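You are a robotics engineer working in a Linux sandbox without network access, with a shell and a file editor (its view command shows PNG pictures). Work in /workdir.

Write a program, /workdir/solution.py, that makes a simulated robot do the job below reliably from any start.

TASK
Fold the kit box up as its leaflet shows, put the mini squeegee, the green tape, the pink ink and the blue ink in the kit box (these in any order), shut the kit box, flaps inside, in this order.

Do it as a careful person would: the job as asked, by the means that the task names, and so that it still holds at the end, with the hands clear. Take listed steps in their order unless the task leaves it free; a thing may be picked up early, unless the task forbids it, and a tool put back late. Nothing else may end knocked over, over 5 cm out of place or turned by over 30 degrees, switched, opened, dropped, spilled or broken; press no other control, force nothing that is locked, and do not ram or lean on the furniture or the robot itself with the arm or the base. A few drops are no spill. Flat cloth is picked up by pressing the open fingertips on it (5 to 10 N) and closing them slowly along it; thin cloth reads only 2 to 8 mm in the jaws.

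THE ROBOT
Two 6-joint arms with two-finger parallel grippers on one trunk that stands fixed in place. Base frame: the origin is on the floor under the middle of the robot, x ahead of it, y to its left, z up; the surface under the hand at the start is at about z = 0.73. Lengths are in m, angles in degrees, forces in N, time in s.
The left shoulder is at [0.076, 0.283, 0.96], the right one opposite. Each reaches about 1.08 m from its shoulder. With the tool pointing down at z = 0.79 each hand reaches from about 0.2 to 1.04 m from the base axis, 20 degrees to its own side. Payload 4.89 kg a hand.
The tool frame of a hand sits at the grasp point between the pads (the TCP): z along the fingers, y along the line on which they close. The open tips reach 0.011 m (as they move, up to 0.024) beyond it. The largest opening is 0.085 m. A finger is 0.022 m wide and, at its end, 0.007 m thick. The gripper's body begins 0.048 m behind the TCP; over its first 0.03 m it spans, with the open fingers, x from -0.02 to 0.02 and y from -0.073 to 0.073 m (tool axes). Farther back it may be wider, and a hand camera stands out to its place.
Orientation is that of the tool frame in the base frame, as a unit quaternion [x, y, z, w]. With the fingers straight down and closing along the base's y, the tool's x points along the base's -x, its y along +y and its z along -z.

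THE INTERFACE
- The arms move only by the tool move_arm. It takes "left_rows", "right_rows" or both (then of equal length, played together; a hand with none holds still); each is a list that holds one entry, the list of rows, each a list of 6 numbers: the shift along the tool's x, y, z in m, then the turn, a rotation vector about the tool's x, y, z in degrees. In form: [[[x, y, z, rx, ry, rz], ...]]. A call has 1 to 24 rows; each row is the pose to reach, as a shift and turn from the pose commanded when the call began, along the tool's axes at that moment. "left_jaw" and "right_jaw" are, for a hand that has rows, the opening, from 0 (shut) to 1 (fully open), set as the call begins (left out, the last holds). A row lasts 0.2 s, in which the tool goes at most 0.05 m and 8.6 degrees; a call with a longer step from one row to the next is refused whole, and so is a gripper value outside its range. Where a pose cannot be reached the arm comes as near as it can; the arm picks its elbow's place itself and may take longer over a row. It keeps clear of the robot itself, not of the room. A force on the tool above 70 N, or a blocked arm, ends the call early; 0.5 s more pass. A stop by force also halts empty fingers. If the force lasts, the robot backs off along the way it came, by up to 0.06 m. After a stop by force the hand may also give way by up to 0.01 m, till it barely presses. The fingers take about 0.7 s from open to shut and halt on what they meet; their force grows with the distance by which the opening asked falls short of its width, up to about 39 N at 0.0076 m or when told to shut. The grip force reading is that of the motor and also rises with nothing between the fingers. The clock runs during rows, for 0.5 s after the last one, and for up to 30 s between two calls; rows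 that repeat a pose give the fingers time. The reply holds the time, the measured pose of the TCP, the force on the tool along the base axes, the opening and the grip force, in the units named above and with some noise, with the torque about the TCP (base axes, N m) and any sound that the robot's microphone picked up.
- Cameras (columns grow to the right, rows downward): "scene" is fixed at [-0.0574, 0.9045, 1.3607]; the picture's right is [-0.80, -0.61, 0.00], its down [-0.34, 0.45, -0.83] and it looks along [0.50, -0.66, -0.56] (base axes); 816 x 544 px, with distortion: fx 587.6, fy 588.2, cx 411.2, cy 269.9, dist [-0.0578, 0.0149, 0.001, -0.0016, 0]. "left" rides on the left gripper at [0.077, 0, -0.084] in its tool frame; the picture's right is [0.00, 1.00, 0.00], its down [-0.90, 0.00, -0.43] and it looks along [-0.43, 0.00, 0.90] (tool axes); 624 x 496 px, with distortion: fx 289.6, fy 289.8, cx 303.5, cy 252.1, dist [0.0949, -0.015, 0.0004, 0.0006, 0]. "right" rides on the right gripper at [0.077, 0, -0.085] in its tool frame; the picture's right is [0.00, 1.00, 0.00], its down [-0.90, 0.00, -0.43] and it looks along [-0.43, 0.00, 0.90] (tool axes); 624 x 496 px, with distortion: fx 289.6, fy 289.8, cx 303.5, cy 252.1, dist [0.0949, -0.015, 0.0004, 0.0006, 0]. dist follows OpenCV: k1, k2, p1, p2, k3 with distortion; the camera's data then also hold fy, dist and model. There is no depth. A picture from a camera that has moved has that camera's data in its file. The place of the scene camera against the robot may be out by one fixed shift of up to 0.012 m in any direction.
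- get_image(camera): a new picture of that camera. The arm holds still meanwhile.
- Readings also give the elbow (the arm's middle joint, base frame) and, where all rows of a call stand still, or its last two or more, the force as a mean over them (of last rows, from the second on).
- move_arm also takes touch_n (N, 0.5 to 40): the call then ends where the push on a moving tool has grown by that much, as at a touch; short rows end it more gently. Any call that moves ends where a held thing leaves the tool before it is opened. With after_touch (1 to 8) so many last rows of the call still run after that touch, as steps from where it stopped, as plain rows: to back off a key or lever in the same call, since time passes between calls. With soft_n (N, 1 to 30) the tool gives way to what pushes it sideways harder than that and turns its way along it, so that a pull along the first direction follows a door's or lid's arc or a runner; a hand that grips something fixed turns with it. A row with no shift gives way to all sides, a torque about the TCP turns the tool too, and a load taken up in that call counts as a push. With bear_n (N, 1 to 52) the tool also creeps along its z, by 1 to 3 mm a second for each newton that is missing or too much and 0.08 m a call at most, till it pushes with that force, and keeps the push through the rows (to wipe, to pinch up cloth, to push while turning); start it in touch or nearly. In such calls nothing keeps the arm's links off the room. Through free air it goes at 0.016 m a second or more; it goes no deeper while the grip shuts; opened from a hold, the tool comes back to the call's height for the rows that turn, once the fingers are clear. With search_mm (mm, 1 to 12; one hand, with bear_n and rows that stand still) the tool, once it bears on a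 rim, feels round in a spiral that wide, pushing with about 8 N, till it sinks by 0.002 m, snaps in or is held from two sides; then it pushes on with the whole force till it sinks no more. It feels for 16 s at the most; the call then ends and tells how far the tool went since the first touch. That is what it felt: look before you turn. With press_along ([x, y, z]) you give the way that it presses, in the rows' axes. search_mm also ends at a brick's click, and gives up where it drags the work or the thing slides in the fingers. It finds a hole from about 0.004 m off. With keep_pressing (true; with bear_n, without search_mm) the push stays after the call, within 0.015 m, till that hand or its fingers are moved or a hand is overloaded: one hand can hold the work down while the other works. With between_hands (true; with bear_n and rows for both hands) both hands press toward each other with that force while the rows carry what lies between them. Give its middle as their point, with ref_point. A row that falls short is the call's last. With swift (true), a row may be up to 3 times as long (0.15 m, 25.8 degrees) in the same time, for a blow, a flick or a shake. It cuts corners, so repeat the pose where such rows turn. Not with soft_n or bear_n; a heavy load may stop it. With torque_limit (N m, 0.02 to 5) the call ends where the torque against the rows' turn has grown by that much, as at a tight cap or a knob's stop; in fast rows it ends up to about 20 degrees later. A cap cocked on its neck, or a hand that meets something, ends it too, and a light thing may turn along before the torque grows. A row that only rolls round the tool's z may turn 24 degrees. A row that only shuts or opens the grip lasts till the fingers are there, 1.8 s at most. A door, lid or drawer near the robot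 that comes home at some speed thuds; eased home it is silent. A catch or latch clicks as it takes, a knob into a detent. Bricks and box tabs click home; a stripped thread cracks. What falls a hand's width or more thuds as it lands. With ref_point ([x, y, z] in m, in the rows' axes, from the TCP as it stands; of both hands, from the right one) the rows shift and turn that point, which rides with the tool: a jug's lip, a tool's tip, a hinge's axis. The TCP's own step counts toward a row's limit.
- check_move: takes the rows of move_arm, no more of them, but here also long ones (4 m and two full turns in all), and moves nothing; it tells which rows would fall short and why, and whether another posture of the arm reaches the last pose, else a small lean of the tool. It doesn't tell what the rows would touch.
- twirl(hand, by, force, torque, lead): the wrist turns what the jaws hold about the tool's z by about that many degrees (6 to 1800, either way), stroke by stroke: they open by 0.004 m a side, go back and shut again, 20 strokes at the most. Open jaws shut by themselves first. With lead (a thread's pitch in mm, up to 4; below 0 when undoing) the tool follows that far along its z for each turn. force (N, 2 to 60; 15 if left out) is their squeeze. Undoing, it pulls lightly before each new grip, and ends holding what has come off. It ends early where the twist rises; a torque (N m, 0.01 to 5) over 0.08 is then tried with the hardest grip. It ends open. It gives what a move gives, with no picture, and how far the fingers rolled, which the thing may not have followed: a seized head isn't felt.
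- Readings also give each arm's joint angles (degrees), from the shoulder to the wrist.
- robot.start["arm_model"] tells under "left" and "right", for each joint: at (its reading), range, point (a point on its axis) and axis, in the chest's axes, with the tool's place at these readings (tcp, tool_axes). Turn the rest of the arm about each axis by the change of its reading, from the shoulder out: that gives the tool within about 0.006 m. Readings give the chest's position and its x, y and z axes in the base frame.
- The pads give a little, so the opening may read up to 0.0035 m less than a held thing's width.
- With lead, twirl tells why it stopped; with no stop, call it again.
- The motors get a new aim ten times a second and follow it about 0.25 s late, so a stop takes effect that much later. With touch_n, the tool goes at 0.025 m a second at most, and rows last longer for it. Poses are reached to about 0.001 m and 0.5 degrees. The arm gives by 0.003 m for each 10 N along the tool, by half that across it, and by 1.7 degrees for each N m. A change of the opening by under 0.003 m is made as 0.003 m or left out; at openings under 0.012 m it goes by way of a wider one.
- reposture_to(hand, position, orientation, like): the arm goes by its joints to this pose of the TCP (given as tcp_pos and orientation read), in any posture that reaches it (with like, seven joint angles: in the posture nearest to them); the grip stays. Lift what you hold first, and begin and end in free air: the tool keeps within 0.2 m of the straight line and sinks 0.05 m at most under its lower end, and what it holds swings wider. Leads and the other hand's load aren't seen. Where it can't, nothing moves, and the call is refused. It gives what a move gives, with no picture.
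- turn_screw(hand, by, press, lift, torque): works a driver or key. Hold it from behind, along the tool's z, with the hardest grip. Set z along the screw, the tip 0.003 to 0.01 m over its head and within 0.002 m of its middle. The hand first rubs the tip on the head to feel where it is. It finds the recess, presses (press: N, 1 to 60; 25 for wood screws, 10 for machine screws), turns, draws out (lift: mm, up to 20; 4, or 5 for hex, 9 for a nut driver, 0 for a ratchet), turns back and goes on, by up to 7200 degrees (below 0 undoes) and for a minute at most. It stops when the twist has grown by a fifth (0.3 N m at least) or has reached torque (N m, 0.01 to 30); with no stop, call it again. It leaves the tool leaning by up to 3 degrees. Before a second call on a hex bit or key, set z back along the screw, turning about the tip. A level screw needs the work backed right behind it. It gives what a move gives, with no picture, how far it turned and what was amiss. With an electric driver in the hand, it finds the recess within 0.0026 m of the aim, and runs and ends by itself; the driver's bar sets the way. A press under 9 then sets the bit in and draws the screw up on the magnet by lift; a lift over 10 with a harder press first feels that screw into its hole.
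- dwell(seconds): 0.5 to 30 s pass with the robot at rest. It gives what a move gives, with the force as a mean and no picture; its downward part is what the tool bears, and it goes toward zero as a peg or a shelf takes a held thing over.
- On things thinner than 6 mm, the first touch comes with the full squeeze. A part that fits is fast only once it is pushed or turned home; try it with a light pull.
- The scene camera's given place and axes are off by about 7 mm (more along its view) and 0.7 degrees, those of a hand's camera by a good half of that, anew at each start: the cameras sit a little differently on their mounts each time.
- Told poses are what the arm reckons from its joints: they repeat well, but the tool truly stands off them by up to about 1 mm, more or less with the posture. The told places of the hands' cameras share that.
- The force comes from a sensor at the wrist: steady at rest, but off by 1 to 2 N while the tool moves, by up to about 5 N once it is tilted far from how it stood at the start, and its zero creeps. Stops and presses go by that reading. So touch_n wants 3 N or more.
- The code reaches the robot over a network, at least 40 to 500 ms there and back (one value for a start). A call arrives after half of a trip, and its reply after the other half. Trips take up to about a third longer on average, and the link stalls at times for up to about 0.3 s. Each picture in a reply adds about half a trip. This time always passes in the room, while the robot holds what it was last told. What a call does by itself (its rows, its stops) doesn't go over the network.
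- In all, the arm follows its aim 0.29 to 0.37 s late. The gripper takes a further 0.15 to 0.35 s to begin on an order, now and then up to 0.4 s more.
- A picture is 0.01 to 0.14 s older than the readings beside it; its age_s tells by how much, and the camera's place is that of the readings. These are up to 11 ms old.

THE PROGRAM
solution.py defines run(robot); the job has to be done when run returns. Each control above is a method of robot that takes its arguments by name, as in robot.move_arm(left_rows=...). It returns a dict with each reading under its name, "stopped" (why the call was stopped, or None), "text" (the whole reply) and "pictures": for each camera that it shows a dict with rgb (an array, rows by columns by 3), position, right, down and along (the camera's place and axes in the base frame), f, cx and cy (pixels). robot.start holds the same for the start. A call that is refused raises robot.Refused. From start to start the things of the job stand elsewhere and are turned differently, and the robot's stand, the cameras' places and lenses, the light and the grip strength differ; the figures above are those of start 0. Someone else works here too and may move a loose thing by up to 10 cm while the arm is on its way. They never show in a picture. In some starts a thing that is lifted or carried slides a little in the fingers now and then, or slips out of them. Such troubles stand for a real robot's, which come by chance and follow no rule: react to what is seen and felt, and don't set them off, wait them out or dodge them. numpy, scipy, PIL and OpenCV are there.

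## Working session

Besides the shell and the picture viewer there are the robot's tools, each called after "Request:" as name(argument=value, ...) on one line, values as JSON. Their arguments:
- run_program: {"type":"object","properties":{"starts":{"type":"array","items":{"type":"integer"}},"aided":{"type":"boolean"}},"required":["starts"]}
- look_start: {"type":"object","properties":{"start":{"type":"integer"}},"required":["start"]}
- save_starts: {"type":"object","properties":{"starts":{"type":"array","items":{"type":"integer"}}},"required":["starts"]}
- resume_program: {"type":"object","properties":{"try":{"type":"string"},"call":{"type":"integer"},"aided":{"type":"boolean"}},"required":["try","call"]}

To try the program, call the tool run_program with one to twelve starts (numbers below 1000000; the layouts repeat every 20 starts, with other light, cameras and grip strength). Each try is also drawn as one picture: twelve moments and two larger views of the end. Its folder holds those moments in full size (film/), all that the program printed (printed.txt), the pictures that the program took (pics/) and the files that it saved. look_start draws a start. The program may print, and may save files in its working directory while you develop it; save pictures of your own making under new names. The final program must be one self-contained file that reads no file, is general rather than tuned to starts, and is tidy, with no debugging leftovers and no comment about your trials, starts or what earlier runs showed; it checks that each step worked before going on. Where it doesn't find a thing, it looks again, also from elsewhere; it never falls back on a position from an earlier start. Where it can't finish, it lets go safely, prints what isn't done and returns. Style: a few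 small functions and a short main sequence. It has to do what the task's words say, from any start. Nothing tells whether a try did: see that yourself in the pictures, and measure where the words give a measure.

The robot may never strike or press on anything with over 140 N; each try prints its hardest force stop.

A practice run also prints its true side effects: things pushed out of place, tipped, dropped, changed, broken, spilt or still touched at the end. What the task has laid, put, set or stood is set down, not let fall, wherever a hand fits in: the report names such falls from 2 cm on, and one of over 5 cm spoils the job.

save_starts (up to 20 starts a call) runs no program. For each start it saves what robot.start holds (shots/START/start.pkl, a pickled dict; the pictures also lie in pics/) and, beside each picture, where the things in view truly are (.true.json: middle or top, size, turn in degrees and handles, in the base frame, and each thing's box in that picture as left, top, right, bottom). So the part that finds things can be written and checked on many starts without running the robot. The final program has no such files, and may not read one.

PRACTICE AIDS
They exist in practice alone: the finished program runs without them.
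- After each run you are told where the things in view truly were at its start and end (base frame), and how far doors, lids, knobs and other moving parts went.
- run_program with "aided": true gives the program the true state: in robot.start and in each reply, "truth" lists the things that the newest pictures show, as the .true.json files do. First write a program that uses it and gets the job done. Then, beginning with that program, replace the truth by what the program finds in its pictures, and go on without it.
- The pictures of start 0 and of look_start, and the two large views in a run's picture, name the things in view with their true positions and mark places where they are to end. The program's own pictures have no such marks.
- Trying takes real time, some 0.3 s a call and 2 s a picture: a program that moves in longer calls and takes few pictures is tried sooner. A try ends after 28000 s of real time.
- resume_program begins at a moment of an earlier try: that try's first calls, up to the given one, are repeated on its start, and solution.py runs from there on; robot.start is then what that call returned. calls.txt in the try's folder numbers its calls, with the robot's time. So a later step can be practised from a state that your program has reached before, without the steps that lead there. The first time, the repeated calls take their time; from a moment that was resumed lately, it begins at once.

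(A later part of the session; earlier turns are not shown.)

View /tmp/v.png

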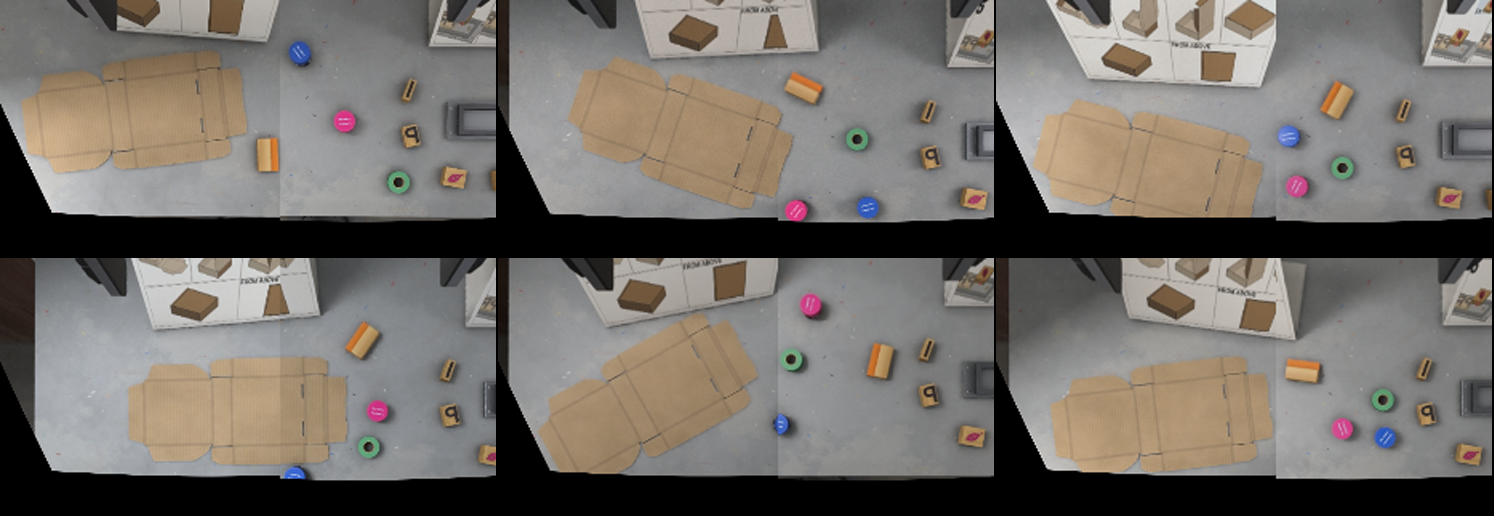

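```bash
cd /workdir/dev/src; wc -l *; cat a_base.py
```

```text
  186 a_base.py
   48 b_see.py
  205 d_fold.py
   25 dev_aided.py
  464 total
"""Fold the kit box, put the four things in and shut it.

Lengths are in mm and angles in degrees. The box frame has its origin on the table under
the middle of the box floor, y toward the lid and z up.
"""
import re

import cv2
import numpy as np
from scipy.optimize import least_squares
from scipy.spatial.transform import Rotation

HANDS = ('left', 'right')
UP = np.array([0., 0., 1.])
TIP = 23.7                      # how far the shut fingertips reach beyond the TCP
HALF = 11.                      # half the width of a finger
CARD = 3.                       # thickness of the card
SIDE_X, END_Y = 86.5, 91.7      # creases round the box floor
RIM = 51.1                      # height of the rolled front wall
FRONT_SPOT = (385., 160.)       # where both arms have room to fold the walls
LID_SPOT = (395., 20.)          # where both arms have room to work on the lid


class Failed(Exception):
    """A step did not work."""


# ---------------------------------------------------------------- geometry

def vec(*values):
    return np.array(values, float)


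def sin(angle):
    return np.sin(np.radians(angle))


def cos(angle):
    return np.cos(np.radians(angle))


def turned(axis, angle):
    return Rotation.from_rotvec(np.multiply(axis, angle), degrees=True).as_matrix()


def tool(heading, lean_x=0., lean_y=0.):
    """Fingers down and the camera toward heading, then the wrist leant toward +x and +y."""
    upright = turned(UP, heading) @ np.diag([1., -1., -1.])
    return turned(vec(-lean_y, lean_x, 0), 1.) @ upright


def finger_reach(opening):
    """How far the fingertips reach beyond the TCP at this opening."""
    return np.interp(opening, [0, 21, 42, 64, 85], [TIP, 24, 22, 18, 11])


class Frame:
    """A place and a turn on the table."""

    def __init__(self, x, y, z, yaw=0.):
        self.origin, self.yaw, self.axes = vec(x, y, z), yaw, turned(UP, yaw)

    def to_base(self, points):
        return np.asarray(points, float) @ self.axes.T + self.origin

    def to_local(self, points):
        return (np.asarray(points, float) - self.origin) @ self.axes

    def pose(self, point, axes, spot=(0, 0, TIP)):
        """The TCP pose that puts a spot of the hand (tool axes) at a point of this frame."""
        return self.to_base(point - axes @ np.asarray(spot, float)), self.axes @ axes


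# ---------------------------------------------------------------- the arms

def split(start, poses, counts):
    """The poses in between, with the given number of steps for each leg."""
    steps = []
    for (p0, r0), (p1, r1), count in zip([start] + poses, poses, counts):
        twist = Rotation.from_matrix(r0.T @ r1).as_rotvec(degrees=True)
        steps += [(p0 + (p1 - p0) * k / count, r0 @ turned(twist, k / count))
                  for k in range(1, count + 1)]
    return steps


def gap(one, other):
    """Distance and angle between two poses."""
    return (np.linalg.norm(one[0] - other[0]),
            np.degrees(Rotation.from_matrix(one[1].T @ other[1]).magnitude()))


def row(start, pose):
    shift = start[1].T @ (pose[0] - start[0]) / 1000
    twist = Rotation.from_matrix(start[1].T @ pose[1]).as_rotvec(degrees=True)
    return [float(value) for value in (*shift, *twist)]


class Rig:
    """The robot, moved by poses in the base frame."""

    def __init__(self, robot):
        self.robot, self.reading, self.clicks = robot, robot.start, 0
        self.aim = {hand: self.pose(hand) for hand in HANDS}
        self.table = Frame(0, 0, 730)
        self.mount = {hand: np.zeros(6) for hand in HANDS}

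    def pose(self, hand):
        return (1000 * vec(*self.reading[hand + '_tcp_pos']),
                Rotation.from_quat(self.reading[hand + '_orientation']).as_matrix())

    def spot(self, hand, spot=(0, 0, TIP)):
        position, axes = self.pose(hand)
        return position + axes @ np.asarray(spot, float)

    def force(self, hand):
        return vec(*self.reading[hand + '_wrist_force'])

    def opening(self, hand):
        return 1000 * self.reading[hand + '_grip_width']

    def wait(self, seconds):
        self.reading = self.robot.dwell(seconds=seconds)

    def play(self, steps, options):
        """One call of the arms. Returns how many of the steps are done."""
        rows = {hand + '_rows': [[row(self.aim[hand], pose) for pose in poses]]
                for hand, poses in steps.items()}
        self.reading = self.robot.move_arm(**rows, **options)
        text = self.reading['text']
        self.clicks += sum(heard.count('click') for heard in re.findall('heard:.*', text))
        cut_short = self.reading['stopped'] or 'out of reach' in text
        for hand, poses in steps.items():
            self.aim[hand] = self.pose(hand) if cut_short else poses[-1]
            if 'bear_n' in options and not cut_short:
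                position, axes = poses[-1]
                self.aim[hand] = vec(*position[:2], self.pose(hand)[0][2]), axes
        if 'out of reach' in text:
            raise Failed('a hand cannot reach its place')
        stop = re.search(r'stopped in row (\d+)', text)
        return int(stop.group(1)) - 1 if stop else len(poses)

    def move_both(self, paths, step=45., turn=8., laden=False, **options):
        """Follow the paths. Returns whether a touch, or the loss of a load, ended them."""
        for _ in range(40):
            legs = [[gap(*leg) for leg in zip([self.aim[hand]] + poses, poses)]
                    for hand, poses in paths.items()]
            counts = np.ceil((np.array(legs) / (step, turn)).max(axis=(0, 2)) + 1e-6).astype(int)
            paths = {hand: split(self.aim[hand], poses, counts) for hand, poses in paths.items()}
            done = self.play({hand: poses[:24] for hand, poses in paths.items()}, options)
            why = self.reading['stopped']
            if why and 'left the tool' not in why:
                if 'touch_n' in options and 'limit' not in why:
                    return True
                raise Failed('a hand was stopped: ' + why)
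            if why and laden:
                return True
            if done >= counts.sum():
                return False
            paths = {hand: poses[done:] for hand, poses in paths.items()}
        raise Failed('a move keeps being stopped')

    def move(self, hand, poses, opening=None, **options):
        if opening is not None:
            options[hand + '_jaw'] = opening / 85
        return self.move_both({hand: list(poses)}, **options)

    def travel(self, hand, poses, opening=None):
        """A move that ends at rest in free air, where the aim is matched to the reading."""
        self.move(hand, list(poses) + [poses[-1]] * 2, opening)
        self.aim[hand] = self.pose(hand)

    def grip(self, hand, opening):
        self.move(hand, [self.aim[hand]] * 4, opening)

    def press(self, hand, force, poses=None, **options):
        """Bear straight down, and go on doing so until this hand moves again."""
        down = [float(value) for value in self.aim[hand][1].T @ -UP]
        self.move(hand, poses or [self.aim[hand]] * 3, bear_n=force, keep_pressing=True,
                  press_along=down, **options)

    def rise(self, hand, height, opening=None):
        """Go straight up until the fingertips are that high over the table."""
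        position, axes = self.aim[hand]
        lift = max(0., self.table.origin[2] + height - self.spot(hand)[2])
        self.travel(hand, [(position + lift * UP, axes)], opening)
```

```bash
cd /workdir/dev/src; cat b_see.py; cat d_fold.py; cat dev_aided.py; cat ../vt.py; cat ../mosaic.py
```

```text
# ---------------------------------------------------------------- pictures

def top_grid(step):
    """Base x (by row) and y (by column) of a map of the table."""
    return np.meshgrid(np.arange(150., 790., step), np.arange(-520., 720., step), indexing='ij')


class Picture:
    """A picture of a hand camera. A mount is a shift and a turn of the camera, in its own axes."""

    def __init__(self, data, mount, white):
        self.position = 1000 * vec(*data['position'])
        self.axes = np.array([data['right'], data['down'], data['along']], float)
        self.focal, self.centre = vec(data['f'], data['fy']), vec(data['cx'], data['cy'])
        self.lens, self.mount = data['dist'], mount
        self.rgb = np.asarray(data['rgb'], np.float32) / np.float32(white)

    def eye(self):
        return self.position + self.mount[:3] @ self.axes

    def project(self, points):
        seen = (points - self.eye()) @ self.axes.T @ turned(self.mount[3:], 1.)
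        depth = np.maximum(seen[..., 2], 1.)
        x, y = np.clip(seen[..., 0] / depth, -2, 2), np.clip(seen[..., 1] / depth, -2, 2)
        k1, k2, p1, p2, k3 = self.lens
        rr = x * x + y * y
        spread = np.minimum(rr, 2.5)
        gain = 1 + spread * (k1 + spread * (k2 + spread * k3))
        return self.centre + self.focal * np.stack([x * gain + 2 * p1 * x * y + p2 * (rr + 2 * x * x),
                                                    y * gain + 2 * p2 * x * y + p1 * (rr + 2 * y * y)], -1)

    def at(self, pixels):
        """Colours at a grid of pixels; black outside the picture."""
        return cv2.remap(self.rgb, np.float32(pixels), None, cv2.INTER_LINEAR)

    def from_above(self, x, y, z):
        return self.at(self.project(np.stack([x, y, np.full_like(x, z)], -1)))


def tint(rgb):
    """How much browner than the table a colour is: about 0 for the table and 0.25 for card."""
    return (rgb[..., 0] - rgb[..., 2]) / (rgb[..., 0] + rgb[..., 2] + .05)


def card_evidence(rgb):
    """1 for card, -1 for the table and 0 for what is too dark to tell, such as a hand."""
    return np.clip((tint(rgb) - .12) * 20, -1, 1) * (rgb.max(-1) > .4)

# ---------------------------------------------------------------- folding

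def hold_down(rig, hand, box, y, lean):
    """Pin the card to the table with both fingertips, the wrist leaning out of the way."""
    axes, spot = tool(90, 0, lean), (HALF * np.sign(lean), 0, 22)
    rig.travel(hand, [box.pose((0, y, 110), axes, spot)], opening=42)
    rig.move(hand, [box.pose((0, y, 9), axes, spot)])
    rig.press(hand, 45)
    if abs(box.to_local(rig.spot(hand, spot))[2] - CARD) > 5:
        raise Failed('the card is not where it was to be held')


def edge_finger(box, crease, outward, axes):
    """Poses of the finger's leading edge, by distance out from a crease and by height."""
    crease, outward = vec(*crease, 0), vec(*outward, 0)
    spot = (-HALF * np.sign(axes[:, 0] @ outward), 0, TIP)
    lean = np.degrees(np.arcsin(abs(axes[2, 1])))
    corner = 3 * sin(lean) + 4 * (1 - cos(lean))
    return lambda out, up: box.pose(crease + out * outward + (up + corner) * UP, axes, spot)


def pry_up(rig, hand, at, width, push, angle):
    """Push on the edge of a flat panel and carry it upward by friction."""
    rig.travel(hand, [at(width + 7, 90)], opening=0)
    rig.move(hand, [at(width + 7, 6), at(width + 7, -.5)])
    rig.move(hand, [at(width - push, -.5)] * 2, step=3)
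    rig.move(hand, [at(width * cos(a) - push, (width - 3) * sin(a)) for a in range(4, angle + 1, 4)])


def fold_panel(rig, hand, at, width, angle):
    """Pry a flat panel up, get under it and hold it at an angle until the crease has set."""
    pry_up(rig, hand, at, width, 9, 32)
    rig.move(hand, [at(width + 5, 20), at(width + 5, 2)])
    rig.move(hand, [at((width - 5) * cos(a) - 2, max(2, (width - 2.5) * sin(a) - 8))
                    for a in range(10, 61, 5)])
    reach = .79 * width
    arc = [at(reach * cos(a) + 1.5 * sin(a), 1.5 + reach * sin(a) - 1.5 * cos(a))
           for a in (40, 55, *range(70, angle, 10), angle)]
    rig.move(hand, arc[2:])
    rig.wait(5)
    rig.move(hand, arc[-2::-1] + [at(reach, 100)])


def fold_side(rig, box, side):
    axes = tool(180, 0, -20)
    rig.travel('right', [box.pose((100 * side, -130, 110), axes)])
    fold_panel(rig, 'right', edge_finger(box, (SIDE_X * side, -5), (side, 0), axes), 48.5, 150)
    rig.move('right', [box.pose((100 * side, -130, 110), axes)])


def fold_wing(rig, box, side):
    axes = tool(180, 0, -22)
    rig.travel('right', [box.pose((100 * side, 80, 100), axes)])
    fold_panel(rig, 'right', edge_finger(box, (82 * side, 215), (side, 0), axes), 40, 165)
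    rig.move('right', [box.pose((100 * side, 80, 100), axes)])


def fold_flap(rig, box):
    """The flap is only bent square: left springy, it is what keeps the lid shut."""
    fold_panel(rig, 'left', edge_finger(box, (0, 312.5), (0, 1), tool(90)), 40, 100)


def fold_ear(rig, box, side, end, wall_angle):
    """Sweep an ear round its upright crease, well past square."""
    normal, flat = vec(side * sin(wall_angle), 0, 0), vec(0, end, 0)
    crease = vec(side * (SIDE_X + 12 * cos(wall_angle)), end * 88.2, 0)

    def at(angle, height=12, clear=11.5):
        along = flat * cos(angle) - normal * sin(angle)
        outside = normal * cos(angle) + flat * sin(angle)
        return box.pose(crease + 38 * along + clear * outside + height * UP, tool(180, 0, -10))

    rig.travel('right', [at(0, 92, 30)], opening=0)
    rig.move('right', [at(0, 12, 30)] + [at(a) for a in (*range(0, 155, 15), 155)])
    rig.wait(4)
    rig.move('right', [at(145), at(135), at(135, 92)])


def crease_front(rig, box):
    """Crease the inner wall far over, then the front wall square."""
    axes = tool(270)
    at = edge_finger(box, (0, -143), (0, -1), axes)
    pry_up(rig, 'right', at, 50, 6, 44)
    rig.move('right', [at(*p) for p in ((20, 38), (12, 38), (5, 36), (-5, 33), (-15, 29),
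                                        (-25, 23), (-32, 19))], step=6)
    rig.wait(4)
    rig.move('right', [at(0, 40), at(20, 70)])
    at = edge_finger(box, (0, -END_Y), (0, -1), axes)
    pry_up(rig, 'right', at, 56.4, 7, 44)
    rig.move('right', [at(20, 35), at(10, 35), at(0, 35)])
    rig.wait(4)
    rig.move('right', [at(40, 33), at(60, 110)])


def straddle(box, y, z, opening, lean=0.):
    """The right hand astride the front wall, by the place of its outer fingertip."""
    middle = (-30, y + opening / 2 * cos(lean), z + opening / 2 * sin(lean))
    return box.pose(middle, tool(180, 0, -lean), (0, 0, finger_reach(opening)))


def roll_front(rig, box):
    """One finger stands the front wall up while the other turns the inner wall over the ears."""
    rig.travel('right', [straddle(box, -200, 110, 85), straddle(box, -170, 80, 85, 40)], opening=85)
    rig.move('right', [straddle(box, -140, 38, 85, 40)])
    rig.move('right', [straddle(box, -93, 42, 85, 40)], step=8)
    for opening in (74, 63, 52, 42, 32):
        rig.move('right', [straddle(box, -93, 42, opening, 40)], opening)
    for z, lean in ((42, 25), (40, 10), (36, 0), (28, 0), (20, 0), (12, 0)):
        rig.move('right', [straddle(box, -93, z, 32, lean)], step=4, turn=4)
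    for opening in (24, 18, 13, 9):
        rig.move('right', [straddle(box, -93, 12, opening)] * 2, opening)
    rig.grip('right', 0)


def seat_tabs(rig, box):
    """While the right hand squeezes the roll, the left pushes its tabs down into their slots."""
    axes = tool(90, 22, 0)
    rig.rise('left', 110)
    rig.travel('left', [box.pose((62, 0, 100), axes), box.pose((62, -86, 70), axes)], opening=0)
    for z in range(52, 24, -3):
        rig.move('left', [box.pose((62, -86, z), axes)] * 2, step=4)
        if rig.force('left')[2] > 53:
            break
    for opening in (11, 0):
        rig.grip('right', opening)
    rig.move('left', [box.pose((62, -86, 75), axes), box.pose((62, 40, 120), axes)])


def slide_by_front(rig, box, goal):
    """Pull the box along by the front wall, which the right hand holds."""
    position, axes = rig.aim['right']
    rig.move('right', [goal.pose(box.to_local(position), box.axes.T @ axes, (0, 0, 0))], step=15, turn=3)


# ---------------------------------------------------------------- the lid

def rim_pose(box, lean, z=RIM):
    """The right fingertip on top of the front wall, overhanging its inner face."""
    return box.pose((0, -END_Y, z), tool(270, 0, -lean), (5.5, 0, TIP))


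def hold_rim(rig, box):
    rig.travel('right', [rim_pose(box, 35, 110)], opening=0)
    rig.move('right', [rim_pose(box, 35, RIM + 5)])
    rig.press('right', 25)


def rock_on_rim(rig, box, lean):
    spot, axes = vec(5.5, 0, TIP), rim_pose(box, lean)[1]
    position, now = rig.aim['right']
    rig.press('right', 25, [(position + (now - axes) @ spot, axes)], turn=4)


def lid_finger(box, y, z, lean=0.):
    return box.pose((0, y, z), tool(90, 0, lean), (-HALF, 0, TIP))


def behind_lid(box, angles):
    """The left finger against the far edge of the lid, as lid and back wall rise together."""
    return [lid_finger(box, END_Y + 222 * cos(a), 222 * sin(a) - 25) for a in angles]


def on_lid(box, angle, reach=120.):
    """The left finger on the outside of the lid; angle is 90 upright and 180 shut."""
    return lid_finger(box, END_Y + reach * cos(angle) + 1.5 * sin(angle),
                      49.4 + reach * sin(angle) - 1.5 * cos(angle), np.clip((angle - 110) / 2, 0, 20))


def lift_lid(rig, box):
    """Take the far wing and lift the lid off the table, so that a finger gets behind it."""
    def at(angle, above=0.):
        along, across, up = (vec(0, cos(angle + a), sin(angle + a)) for a in (0, 90, 65))
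        return box.pose(vec(82, END_Y, 1.5) + 151 * along + 12 * across + above * up, tool(90, 0, 25 - angle))

    rig.travel('left', [at(0, 80)], opening=42)
    rig.move('left', [at(0)])
    rig.grip('left', 0)
    rig.move('left', [at(a) for a in range(5, 56, 5)])
    rig.wait(3)
    rig.move('left', [at(a) for a in (45, 35, 28)])
    rig.grip('left', 42)
    rig.move('left', [at(28, 80), lid_finger(box, 300, 240), lid_finger(box, 360, 220)])


def raise_back_wall(rig, box):
    rig.travel('left', [lid_finger(box, 360, 40)], opening=0)
    rig.move('left', behind_lid(box, (15, 20, 25, 30, 35, 40, 50, 60, 70, 80, 90, 96)))
    rig.wait(4)
    rig.move('left', behind_lid(box, (80, 70, 60, 50, 40)) + [lid_finger(box, 340, 120)])


def shut_lid(rig, box):
    """The left finger brings the lid down; the right one holds the box and steers the flap in."""
    rig.travel('left', [lid_finger(box, 340, 90)], opening=0)
    rig.move('left', behind_lid(box, (30, 40, 50, 60, 70, 80, 90, 96)))
    rig.move('left', [on_lid(box, 105, 149), on_lid(box, 112, 135)]
             + [on_lid(box, a) for a in (120, 130, 140, 150, 155)], step=15)
    rock_on_rim(rig, box, 22)
    rock_on_rim(rig, box, 12)
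    rig.move('left', [on_lid(box, a) for a in (160, 164, 168, 171)], step=4)
    rock_on_rim(rig, box, 30)
    rig.move('left', [on_lid(box, a) for a in (175, 179.5)], step=4)
    rig.wait(3)
    rig.rise('left', 150)

# ================= dev overlay
np.set_printoptions(precision=1,suppress=True,linewidth=200)
SHORT={'left side':'LS','right side':'RS','left front ear':'LFE','right front ear':'RFE','left back ear':'LBE','right back ear':'RBE','front wall':'FW','wall top':'WT','inner wall':'IW','back wall':'BW','lid':'LID','left lid wing':'LW','right lid wing':'RW','lid flap':'FL'}
class Spy:
    def __init__(s,robot): s.r=robot; s.start=robot.start; s.T={}; s.n=0; s.Refused=robot.Refused; s.note(robot.start); s.fmax=0
    def note(s,r):
        for t in r.get('truth',[]): s.T[t['name']]=t
    def __getattr__(s,name):
        f=getattr(s.r,name)
        def call(**k):
            r=f(**k); s.n+=1; s.note(r)
            if name=='move_arm':
                s.fmax=max(s.fmax,*[np.linalg.norm(r[h+'_wrist_force']) for h in HANDS if h+'_rows' in k and 'bear_n' not in k],0)
                ex=[l[:170] for l in r['text'].split('\n') if not l.startswith(('time_s','left_','right_','chest','left joints','right joints','stops so far')) and 'changed by as much' not in l and ('left the tool' not in l or VERBOSE)]
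                if ex: print('   !',s.n,ex)
            return r
        return call
VERBOSE=False
def true_box(rig,cams=('right',)):
    for c in cams: rig.robot.get_image(camera=c)
    k=rig.robot.T['kit box']; return Frame(k['centre'][0]*1000,k['centre'][1]*1000,730,k['yaw'])
def show(rig,tag,only=None):
    T=rig.robot.T; k=T.get('kit box')
    an=' '.join(f"{v}{T['kit box '+n]['now']:.0f}" for n,v in SHORT.items() if 'kit box '+n in T and abs(T['kit box '+n]['now'])>1.5 and (only is None or v in only))
    print(f"#{rig.robot.n} {tag} Fmax{rig.robot.fmax:.0f}",k and f"[{k['centre'][0]*1000:.0f},{k['centre'][1]*1000:.0f},{k['yaw']:.0f}]",an); rig.robot.fmax=0
import json,glob,pickle,sys,numpy as np,cv2
sys.path.insert(0,'/workdir/dev'); from mosaic import mosaic
for f in ('a_base','b_see','c_find'):
    try: exec(open(f'/workdir/dev/src/{f}.py').read())
    except FileNotFoundError: pass
np.set_printoptions(precision=2,suppress=True,linewidth=200)
def data(png):
    d=json.load(open(png[:-4]+'.json')); d['rgb']=cv2.imread(png)[:,:,::-1].copy(); return d
def pics(run,cam='right'): return [data(f) for f in sorted(glob.glob(f'/workdir/runs/{run}/pics/*_{cam}.png'))[1:]]
def u8(rgb,k=140): return np.clip(rgb[...,::-1]*k,0,255).astype(np.uint8)
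def truebox(T):
    P={'kit box':(0,0),'kit box lid':(0,226.05),'kit box inner wall':(0,-169.8),'kit box lid flap':(0,332.5),'kit box front wall':(0,-115.75),'kit box back wall':(0,115.65),'kit box wall top':(0,-143.2),'kit box left side':(-110.7,0),'kit box right side':(110.7,0)}
    a=np.array([P[n] for n in P if n in T],float); b=np.array([T[n]['centre'][:2] for n in P if n in T])*1000
    za=a@[1,1j]; zb=b@[1,1j]; r=((zb-zb.mean())*np.conj(za-za.mean())).sum(); r/=abs(r); o=zb.mean()-r*za.mean()
    return Frame(o.real,o.imag,730,np.degrees(np.angle(r)))
import cv2,sys,numpy as np
def mosaic(ims,cols,scale=1.0,out='/tmp/v.png'):
    ims=[cv2.resize(i,None,fx=scale,fy=scale,interpolation=cv2.INTER_AREA if scale<1 else cv2.INTER_CUBIC) for i in ims]
    h=max(i.shape[0] for i in ims); w=max(i.shape[1] for i in ims)
    ims=[cv2.copyMakeBorder(i if i.ndim==3 else cv2.cvtColor(i,cv2.COLOR_GRAY2BGR),0,h-i.shape[0]+2,0,w-i.shape[1]+2,cv2.BORDER_CONSTANT) for i in ims]
    while len(ims)%cols: ims.append(ims[0]*0)
    cv2.imwrite(out,cv2.vconcat([cv2.hconcat(ims[i:i+cols]) for i in range(0,len(ims),cols)]))
if __name__=='__main__': mosaic([cv2.imread(f) for f in sys.argv[3:]],int(sys.argv[1]),float(sys.argv[2]))
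```

```bash
cd /workdir; cat solution.py | tail -40; ls runs | tail -12; ls runs/042_start0 runs/042_start0/pics; cat dev/layouts.py; cat /tmp/run.py
```

```text
    rig.move('left', [on_lid(box, a) for a in (160, 164, 168, 171)], step=4)
    rock_on_rim(rig, box, 30)
    rig.move('left', [on_lid(box, a) for a in (175, 179.5)], step=4)
    rig.wait(3)
    rig.rise('left', 150)

# ================= dev overlay
np.set_printoptions(precision=1,suppress=True,linewidth=200)
SHORT={'left side':'LS','right side':'RS','left front ear':'LFE','right front ear':'RFE','left back ear':'LBE','right back ear':'RBE','front wall':'FW','wall top':'WT','inner wall':'IW','back wall':'BW','lid':'LID','left lid wing':'LW','right lid wing':'RW','lid flap':'FL'}
class Spy:
    def __init__(s,robot): s.r=robot; s.start=robot.start; s.T={}; s.n=0; s.Refused=robot.Refused; s.note(robot.start); s.fmax=0
    def note(s,r):
        for t in r.get('truth',[]): s.T[t['name']]=t
    def __getattr__(s,name):
        f=getattr(s.r,name)
        def call(**k):
            r=f(**k); s.n+=1; s.note(r)
            if name=='move_arm':
                s.fmax=max(s.fmax,*[np.linalg.norm(r[h+'_wrist_force']) for h in HANDS if h+'_rows' in k and 'bear_n' not in k],0)
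                ex=[l[:170] for l in r['text'].split('\n') if not l.startswith(('time_s','left_','right_','chest','left joints','right joints','stops so far')) and 'changed by as much' not in l and ('left the tool' not in l or VERBOSE)]
                if ex: print('   !',s.n,ex)
            return r
        return call
VERBOSE=False
def true_box(rig,cams=('right',)):
    for c in cams: rig.robot.get_image(camera=c)
    k=rig.robot.T['kit box']; return Frame(k['centre'][0]*1000,k['centre'][1]*1000,730,k['yaw'])
def show(rig,tag,only=None):
    T=rig.robot.T; k=T.get('kit box')
    an=' '.join(f"{v}{T['kit box '+n]['now']:.0f}" for n,v in SHORT.items() if 'kit box '+n in T and abs(T['kit box '+n]['now'])>1.5 and (only is None or v in only))
    print(f"#{rig.robot.n} {tag} Fmax{rig.robot.fmax:.0f}",k and f"[{k['centre'][0]*1000:.0f},{k['centre'][1]*1000:.0f},{k['yaw']:.0f}]",an); rig.robot.fmax=0
import pickle
def run(robot):
    rig=Rig(Spy(robot)); t=rig.table; O=(0,0,0)
    for h in HANDS: rig.rise(h,300)
    rig.travel('left',[t.pose((500,500,330),tool(180),O)])
    for p,hd in (((440,-170,436),180),((440,200,400),180),((430,220,240),135),((400,120,300),225),((400,120,300),270),((370,160,270),330)):
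        rig.travel('right',[t.pose(p,tool(hd),O)])
        if hd!=225: rig.robot.get_image(camera='right')
    pickle.dump(rig.robot.T,open('truth.pkl','wb'))
036_start16
037_start16
038_start16
039_start17
040_start2
041_start2
042_start0
042_start12
042_start17
042_start3
042_start4
042_start8
runs/042_start0:
calls.txt
film
film.png
pics
printed.txt
solution.py
truth.pkl

runs/042_start0/pics:
000_left.json
000_left.png
000_right.json
000_right.png
000_scene.json
000_scene.png
006_right.json
006_right.png
009_right.json
009_right.png
011_right.json
011_right.png
015_right.json
015_right.png
018_right.json
018_right.png
import json,glob,numpy as np,cv2,pickle
def things(s):
    T={}
    for f in glob.glob(f'/workdir/shots/{s}/pics/*.true.json'):
        for t in json.load(open(f))['things']: T[t['name']]=t
    return T
OUT=np.array([(84,-196),(84,-146),(88,-140),(89.5,-148),(133,-148),(135,-88),(135,88),(133,143.5),(82,146),(122,190),(122,305),(77,312),(66,352.5)])/1000
OUT=np.r_[OUT,OUT[::-1]*[-1,1]]
def rz(a): a=np.radians(a); return np.array([[np.cos(a),-np.sin(a)],[np.sin(a),np.cos(a)]])
if __name__=='__main__':
    tiles=[]
    for s in range(20):
        T=things(s); im=np.full((270,390,3),255,np.uint8)
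        px=lambda P:np.int32(np.c_[(0.8-P[:,1])*280,(1.05-P[:,0])*280])
        for n,t in T.items():
            if n.startswith('kit box ') : continue
            c=np.array(t['centre'][:2])
            if n=='kit box': P=OUT@rz(t['yaw']).T+c; col=(80,140,190)
            else:
                P=np.array([(1,1),(1,-1),(-1,-1),(-1,1)])*np.array(t['size'][:2])/2@rz(t['yaw']).T+c
                col={'mini squeegee':(0,120,255),'green tape':(0,180,0),'pink ink':(200,0,255),'blue ink':(255,0,0)}.get(n,(150,150,150))
            cv2.fillPoly(im,[px(P)],col)
        cv2.polylines(im,[px(np.array([(0.17,0.6),(0.17,-0.6)]))],0,(0,0,0))
        cv2.polylines(im,[px(np.array([(0.1,0),(1,0)]))],0,(200,200,200))
        cv2.putText(im,str(s),(5,20),0,0.7,(0,0,0),2); cv2.rectangle(im,(0,0),(389,269),(0,0,0)); tiles.append(im)
        k=T.get('kit box'); l=T.get('box leaflet')
        print(s,k['centre'][:2],k['yaw'],k['size'],'leaf',l and (l['centre'][:2],l['yaw']),[n for n in T if not n.startswith('kit box') and 'leaflet' not in n and n not in('mini squeegee','green tape','pink ink','blue ink')],sum(n in T for n in('mini squeegee','green tape','pink ink','blue ink')))
    cv2.imwrite('/tmp/v.png',cv2.vconcat([cv2.hconcat(tiles[i:i+4]) for i in range(0,20,4)]))
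import pickle
def run(robot):
    rig=Rig(Spy(robot)); t=rig.table; O=(0,0,0)
    for h in HANDS: rig.rise(h,300)
    rig.travel('left',[t.pose((500,500,330),tool(180),O)])
    for p,hd in (((440,-170,436),180),((440,200,400),180),((430,220,240),135),((400,120,300),225),((400,120,300),270),((370,160,270),330)):
        rig.travel('right',[t.pose(p,tool(hd),O)])
        if hd!=225: rig.robot.get_image(camera='right')
    pickle.dump(rig.robot.T,open('truth.pkl','wb'))
```

View /workdir/start0/pics/000_scene.png

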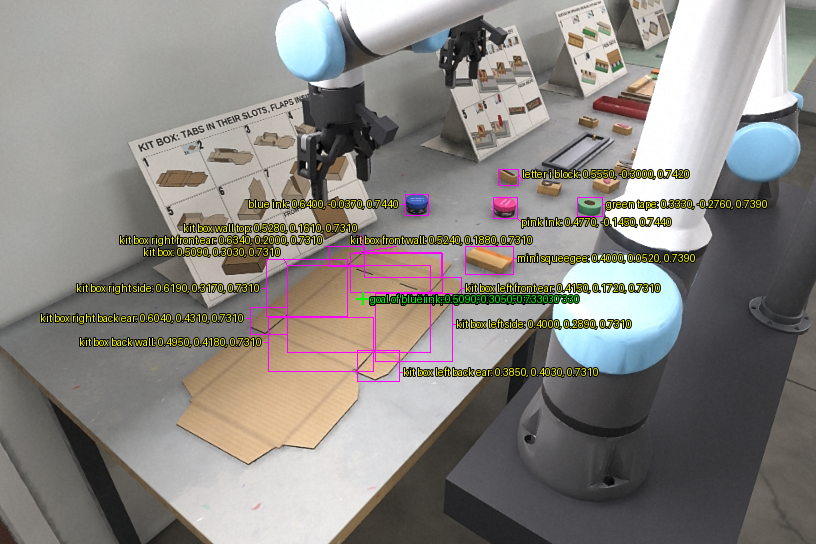

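```bash
cd /workdir; python3 dev/mosaic.py 3 0.75 runs/042_start0/pics/0{06,09,11,15,18}_right.png runs/042_start8/pics/006_right.png; python3 dev/layouts.py > /tmp/l.txt; cp /tmp/v.png /tmp/layouts.png; python3 dev/mosaic.py 3 0.75 runs/042_start0/pics/0{06,09,11,15,18}_right.png runs/042_start8/pics/006_right.png; cut -c1-110 /tmp/l.txt
```

```text
0 [0.509, 0.303] 7.0 [0.173, 0.183, 0.003] leaf None ['letter i block'] 4
1 [0.319, 0.099] -1.0 [0.173, 0.183, 0.003] leaf ([0.683, 0.251], -87.0) ['letter i block', 'letter p block'] 
2 [0.511, 0.113] -7.0 [0.173, 0.183, 0.003] leaf None ['letter i block', 'letter p block'] 3
3 [0.437, 0.188] -19.0 [0.173, 0.183, 0.003] leaf ([0.745, 0.13], -87.0) ['letter i block'] 4
4 [0.347, 0.256] -15.0 [0.173, 0.183, 0.003] leaf ([0.672, 0.261], -93.0) ['letter i block'] 2
5 [0.399, 0.189] 13.0 [0.173, 0.183, 0.003] leaf ([0.784, 0.273], -103.0) ['letter i block', 'letter p block']
6 [0.483, 0.152] -12.0 [0.173, 0.183, 0.003] leaf ([0.806, 0.105], -93.0) ['letter i block', 'letter p block']
7 [0.388, 0.268] 16.0 [0.173, 0.183, 0.003] leaf ([0.714, 0.391], -87.0) ['letter i block', 'letter p block'] 
8 [0.406, 0.047] 1.0 [0.173, 0.183, 0.003] leaf ([0.724, 0.136], -85.0) ['letter i block', 'letter p block'] 4
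9 [0.474, 0.107] -29.0 [0.173, 0.183, 0.003] leaf None ['letter p block', 'letter i block', 'leaf block'] 4
10 [0.38, 0.193] -17.0 [0.173, 0.183, 0.003] leaf ([0.768, 0.337], -108.0) ['letter i block', 'letter p block'
11 [0.406, 0.263] 4.0 [0.173, 0.183, 0.003] leaf ([0.764, 0.337], -93.0) ['letter i block', 'letter p block', 
12 [0.472, 0.274] 29.0 [0.173, 0.183, 0.003] leaf ([0.75, 0.256], -79.0) [] 4
13 [0.484, 0.168] -21.0 [0.173, 0.183, 0.003] leaf None ['letter p block', 'letter i block'] 4
14 [0.366, 0.242] -9.0 [0.173, 0.183, 0.003] leaf ([0.734, 0.358], -84.0) ['letter i block', 'letter p block']
15 [0.347, 0.116] -17.0 [0.173, 0.183, 0.003] leaf ([0.675, 0.162], -86.0) ['letter i block', 'letter p block'
16 [0.456, 0.087] -9.0 [0.173, 0.183, 0.003] leaf ([0.789, 0.174], -80.0) ['letter i block', 'letter p block']
17 [0.396, 0.226] 6.0 [0.173, 0.183, 0.003] leaf ([0.704, 0.163], -98.0) ['letter i block', 'letter p block'] 
18 [0.354, 0.333] -10.0 [0.173, 0.183, 0.003] leaf ([0.741, 0.21], -86.0) ['letter i block'] 3
19 [0.475, 0.211] 13.0 [0.173, 0.183, 0.003] leaf ([0.759, 0.294], -86.0) ['letter i block', 'letter p block']
```

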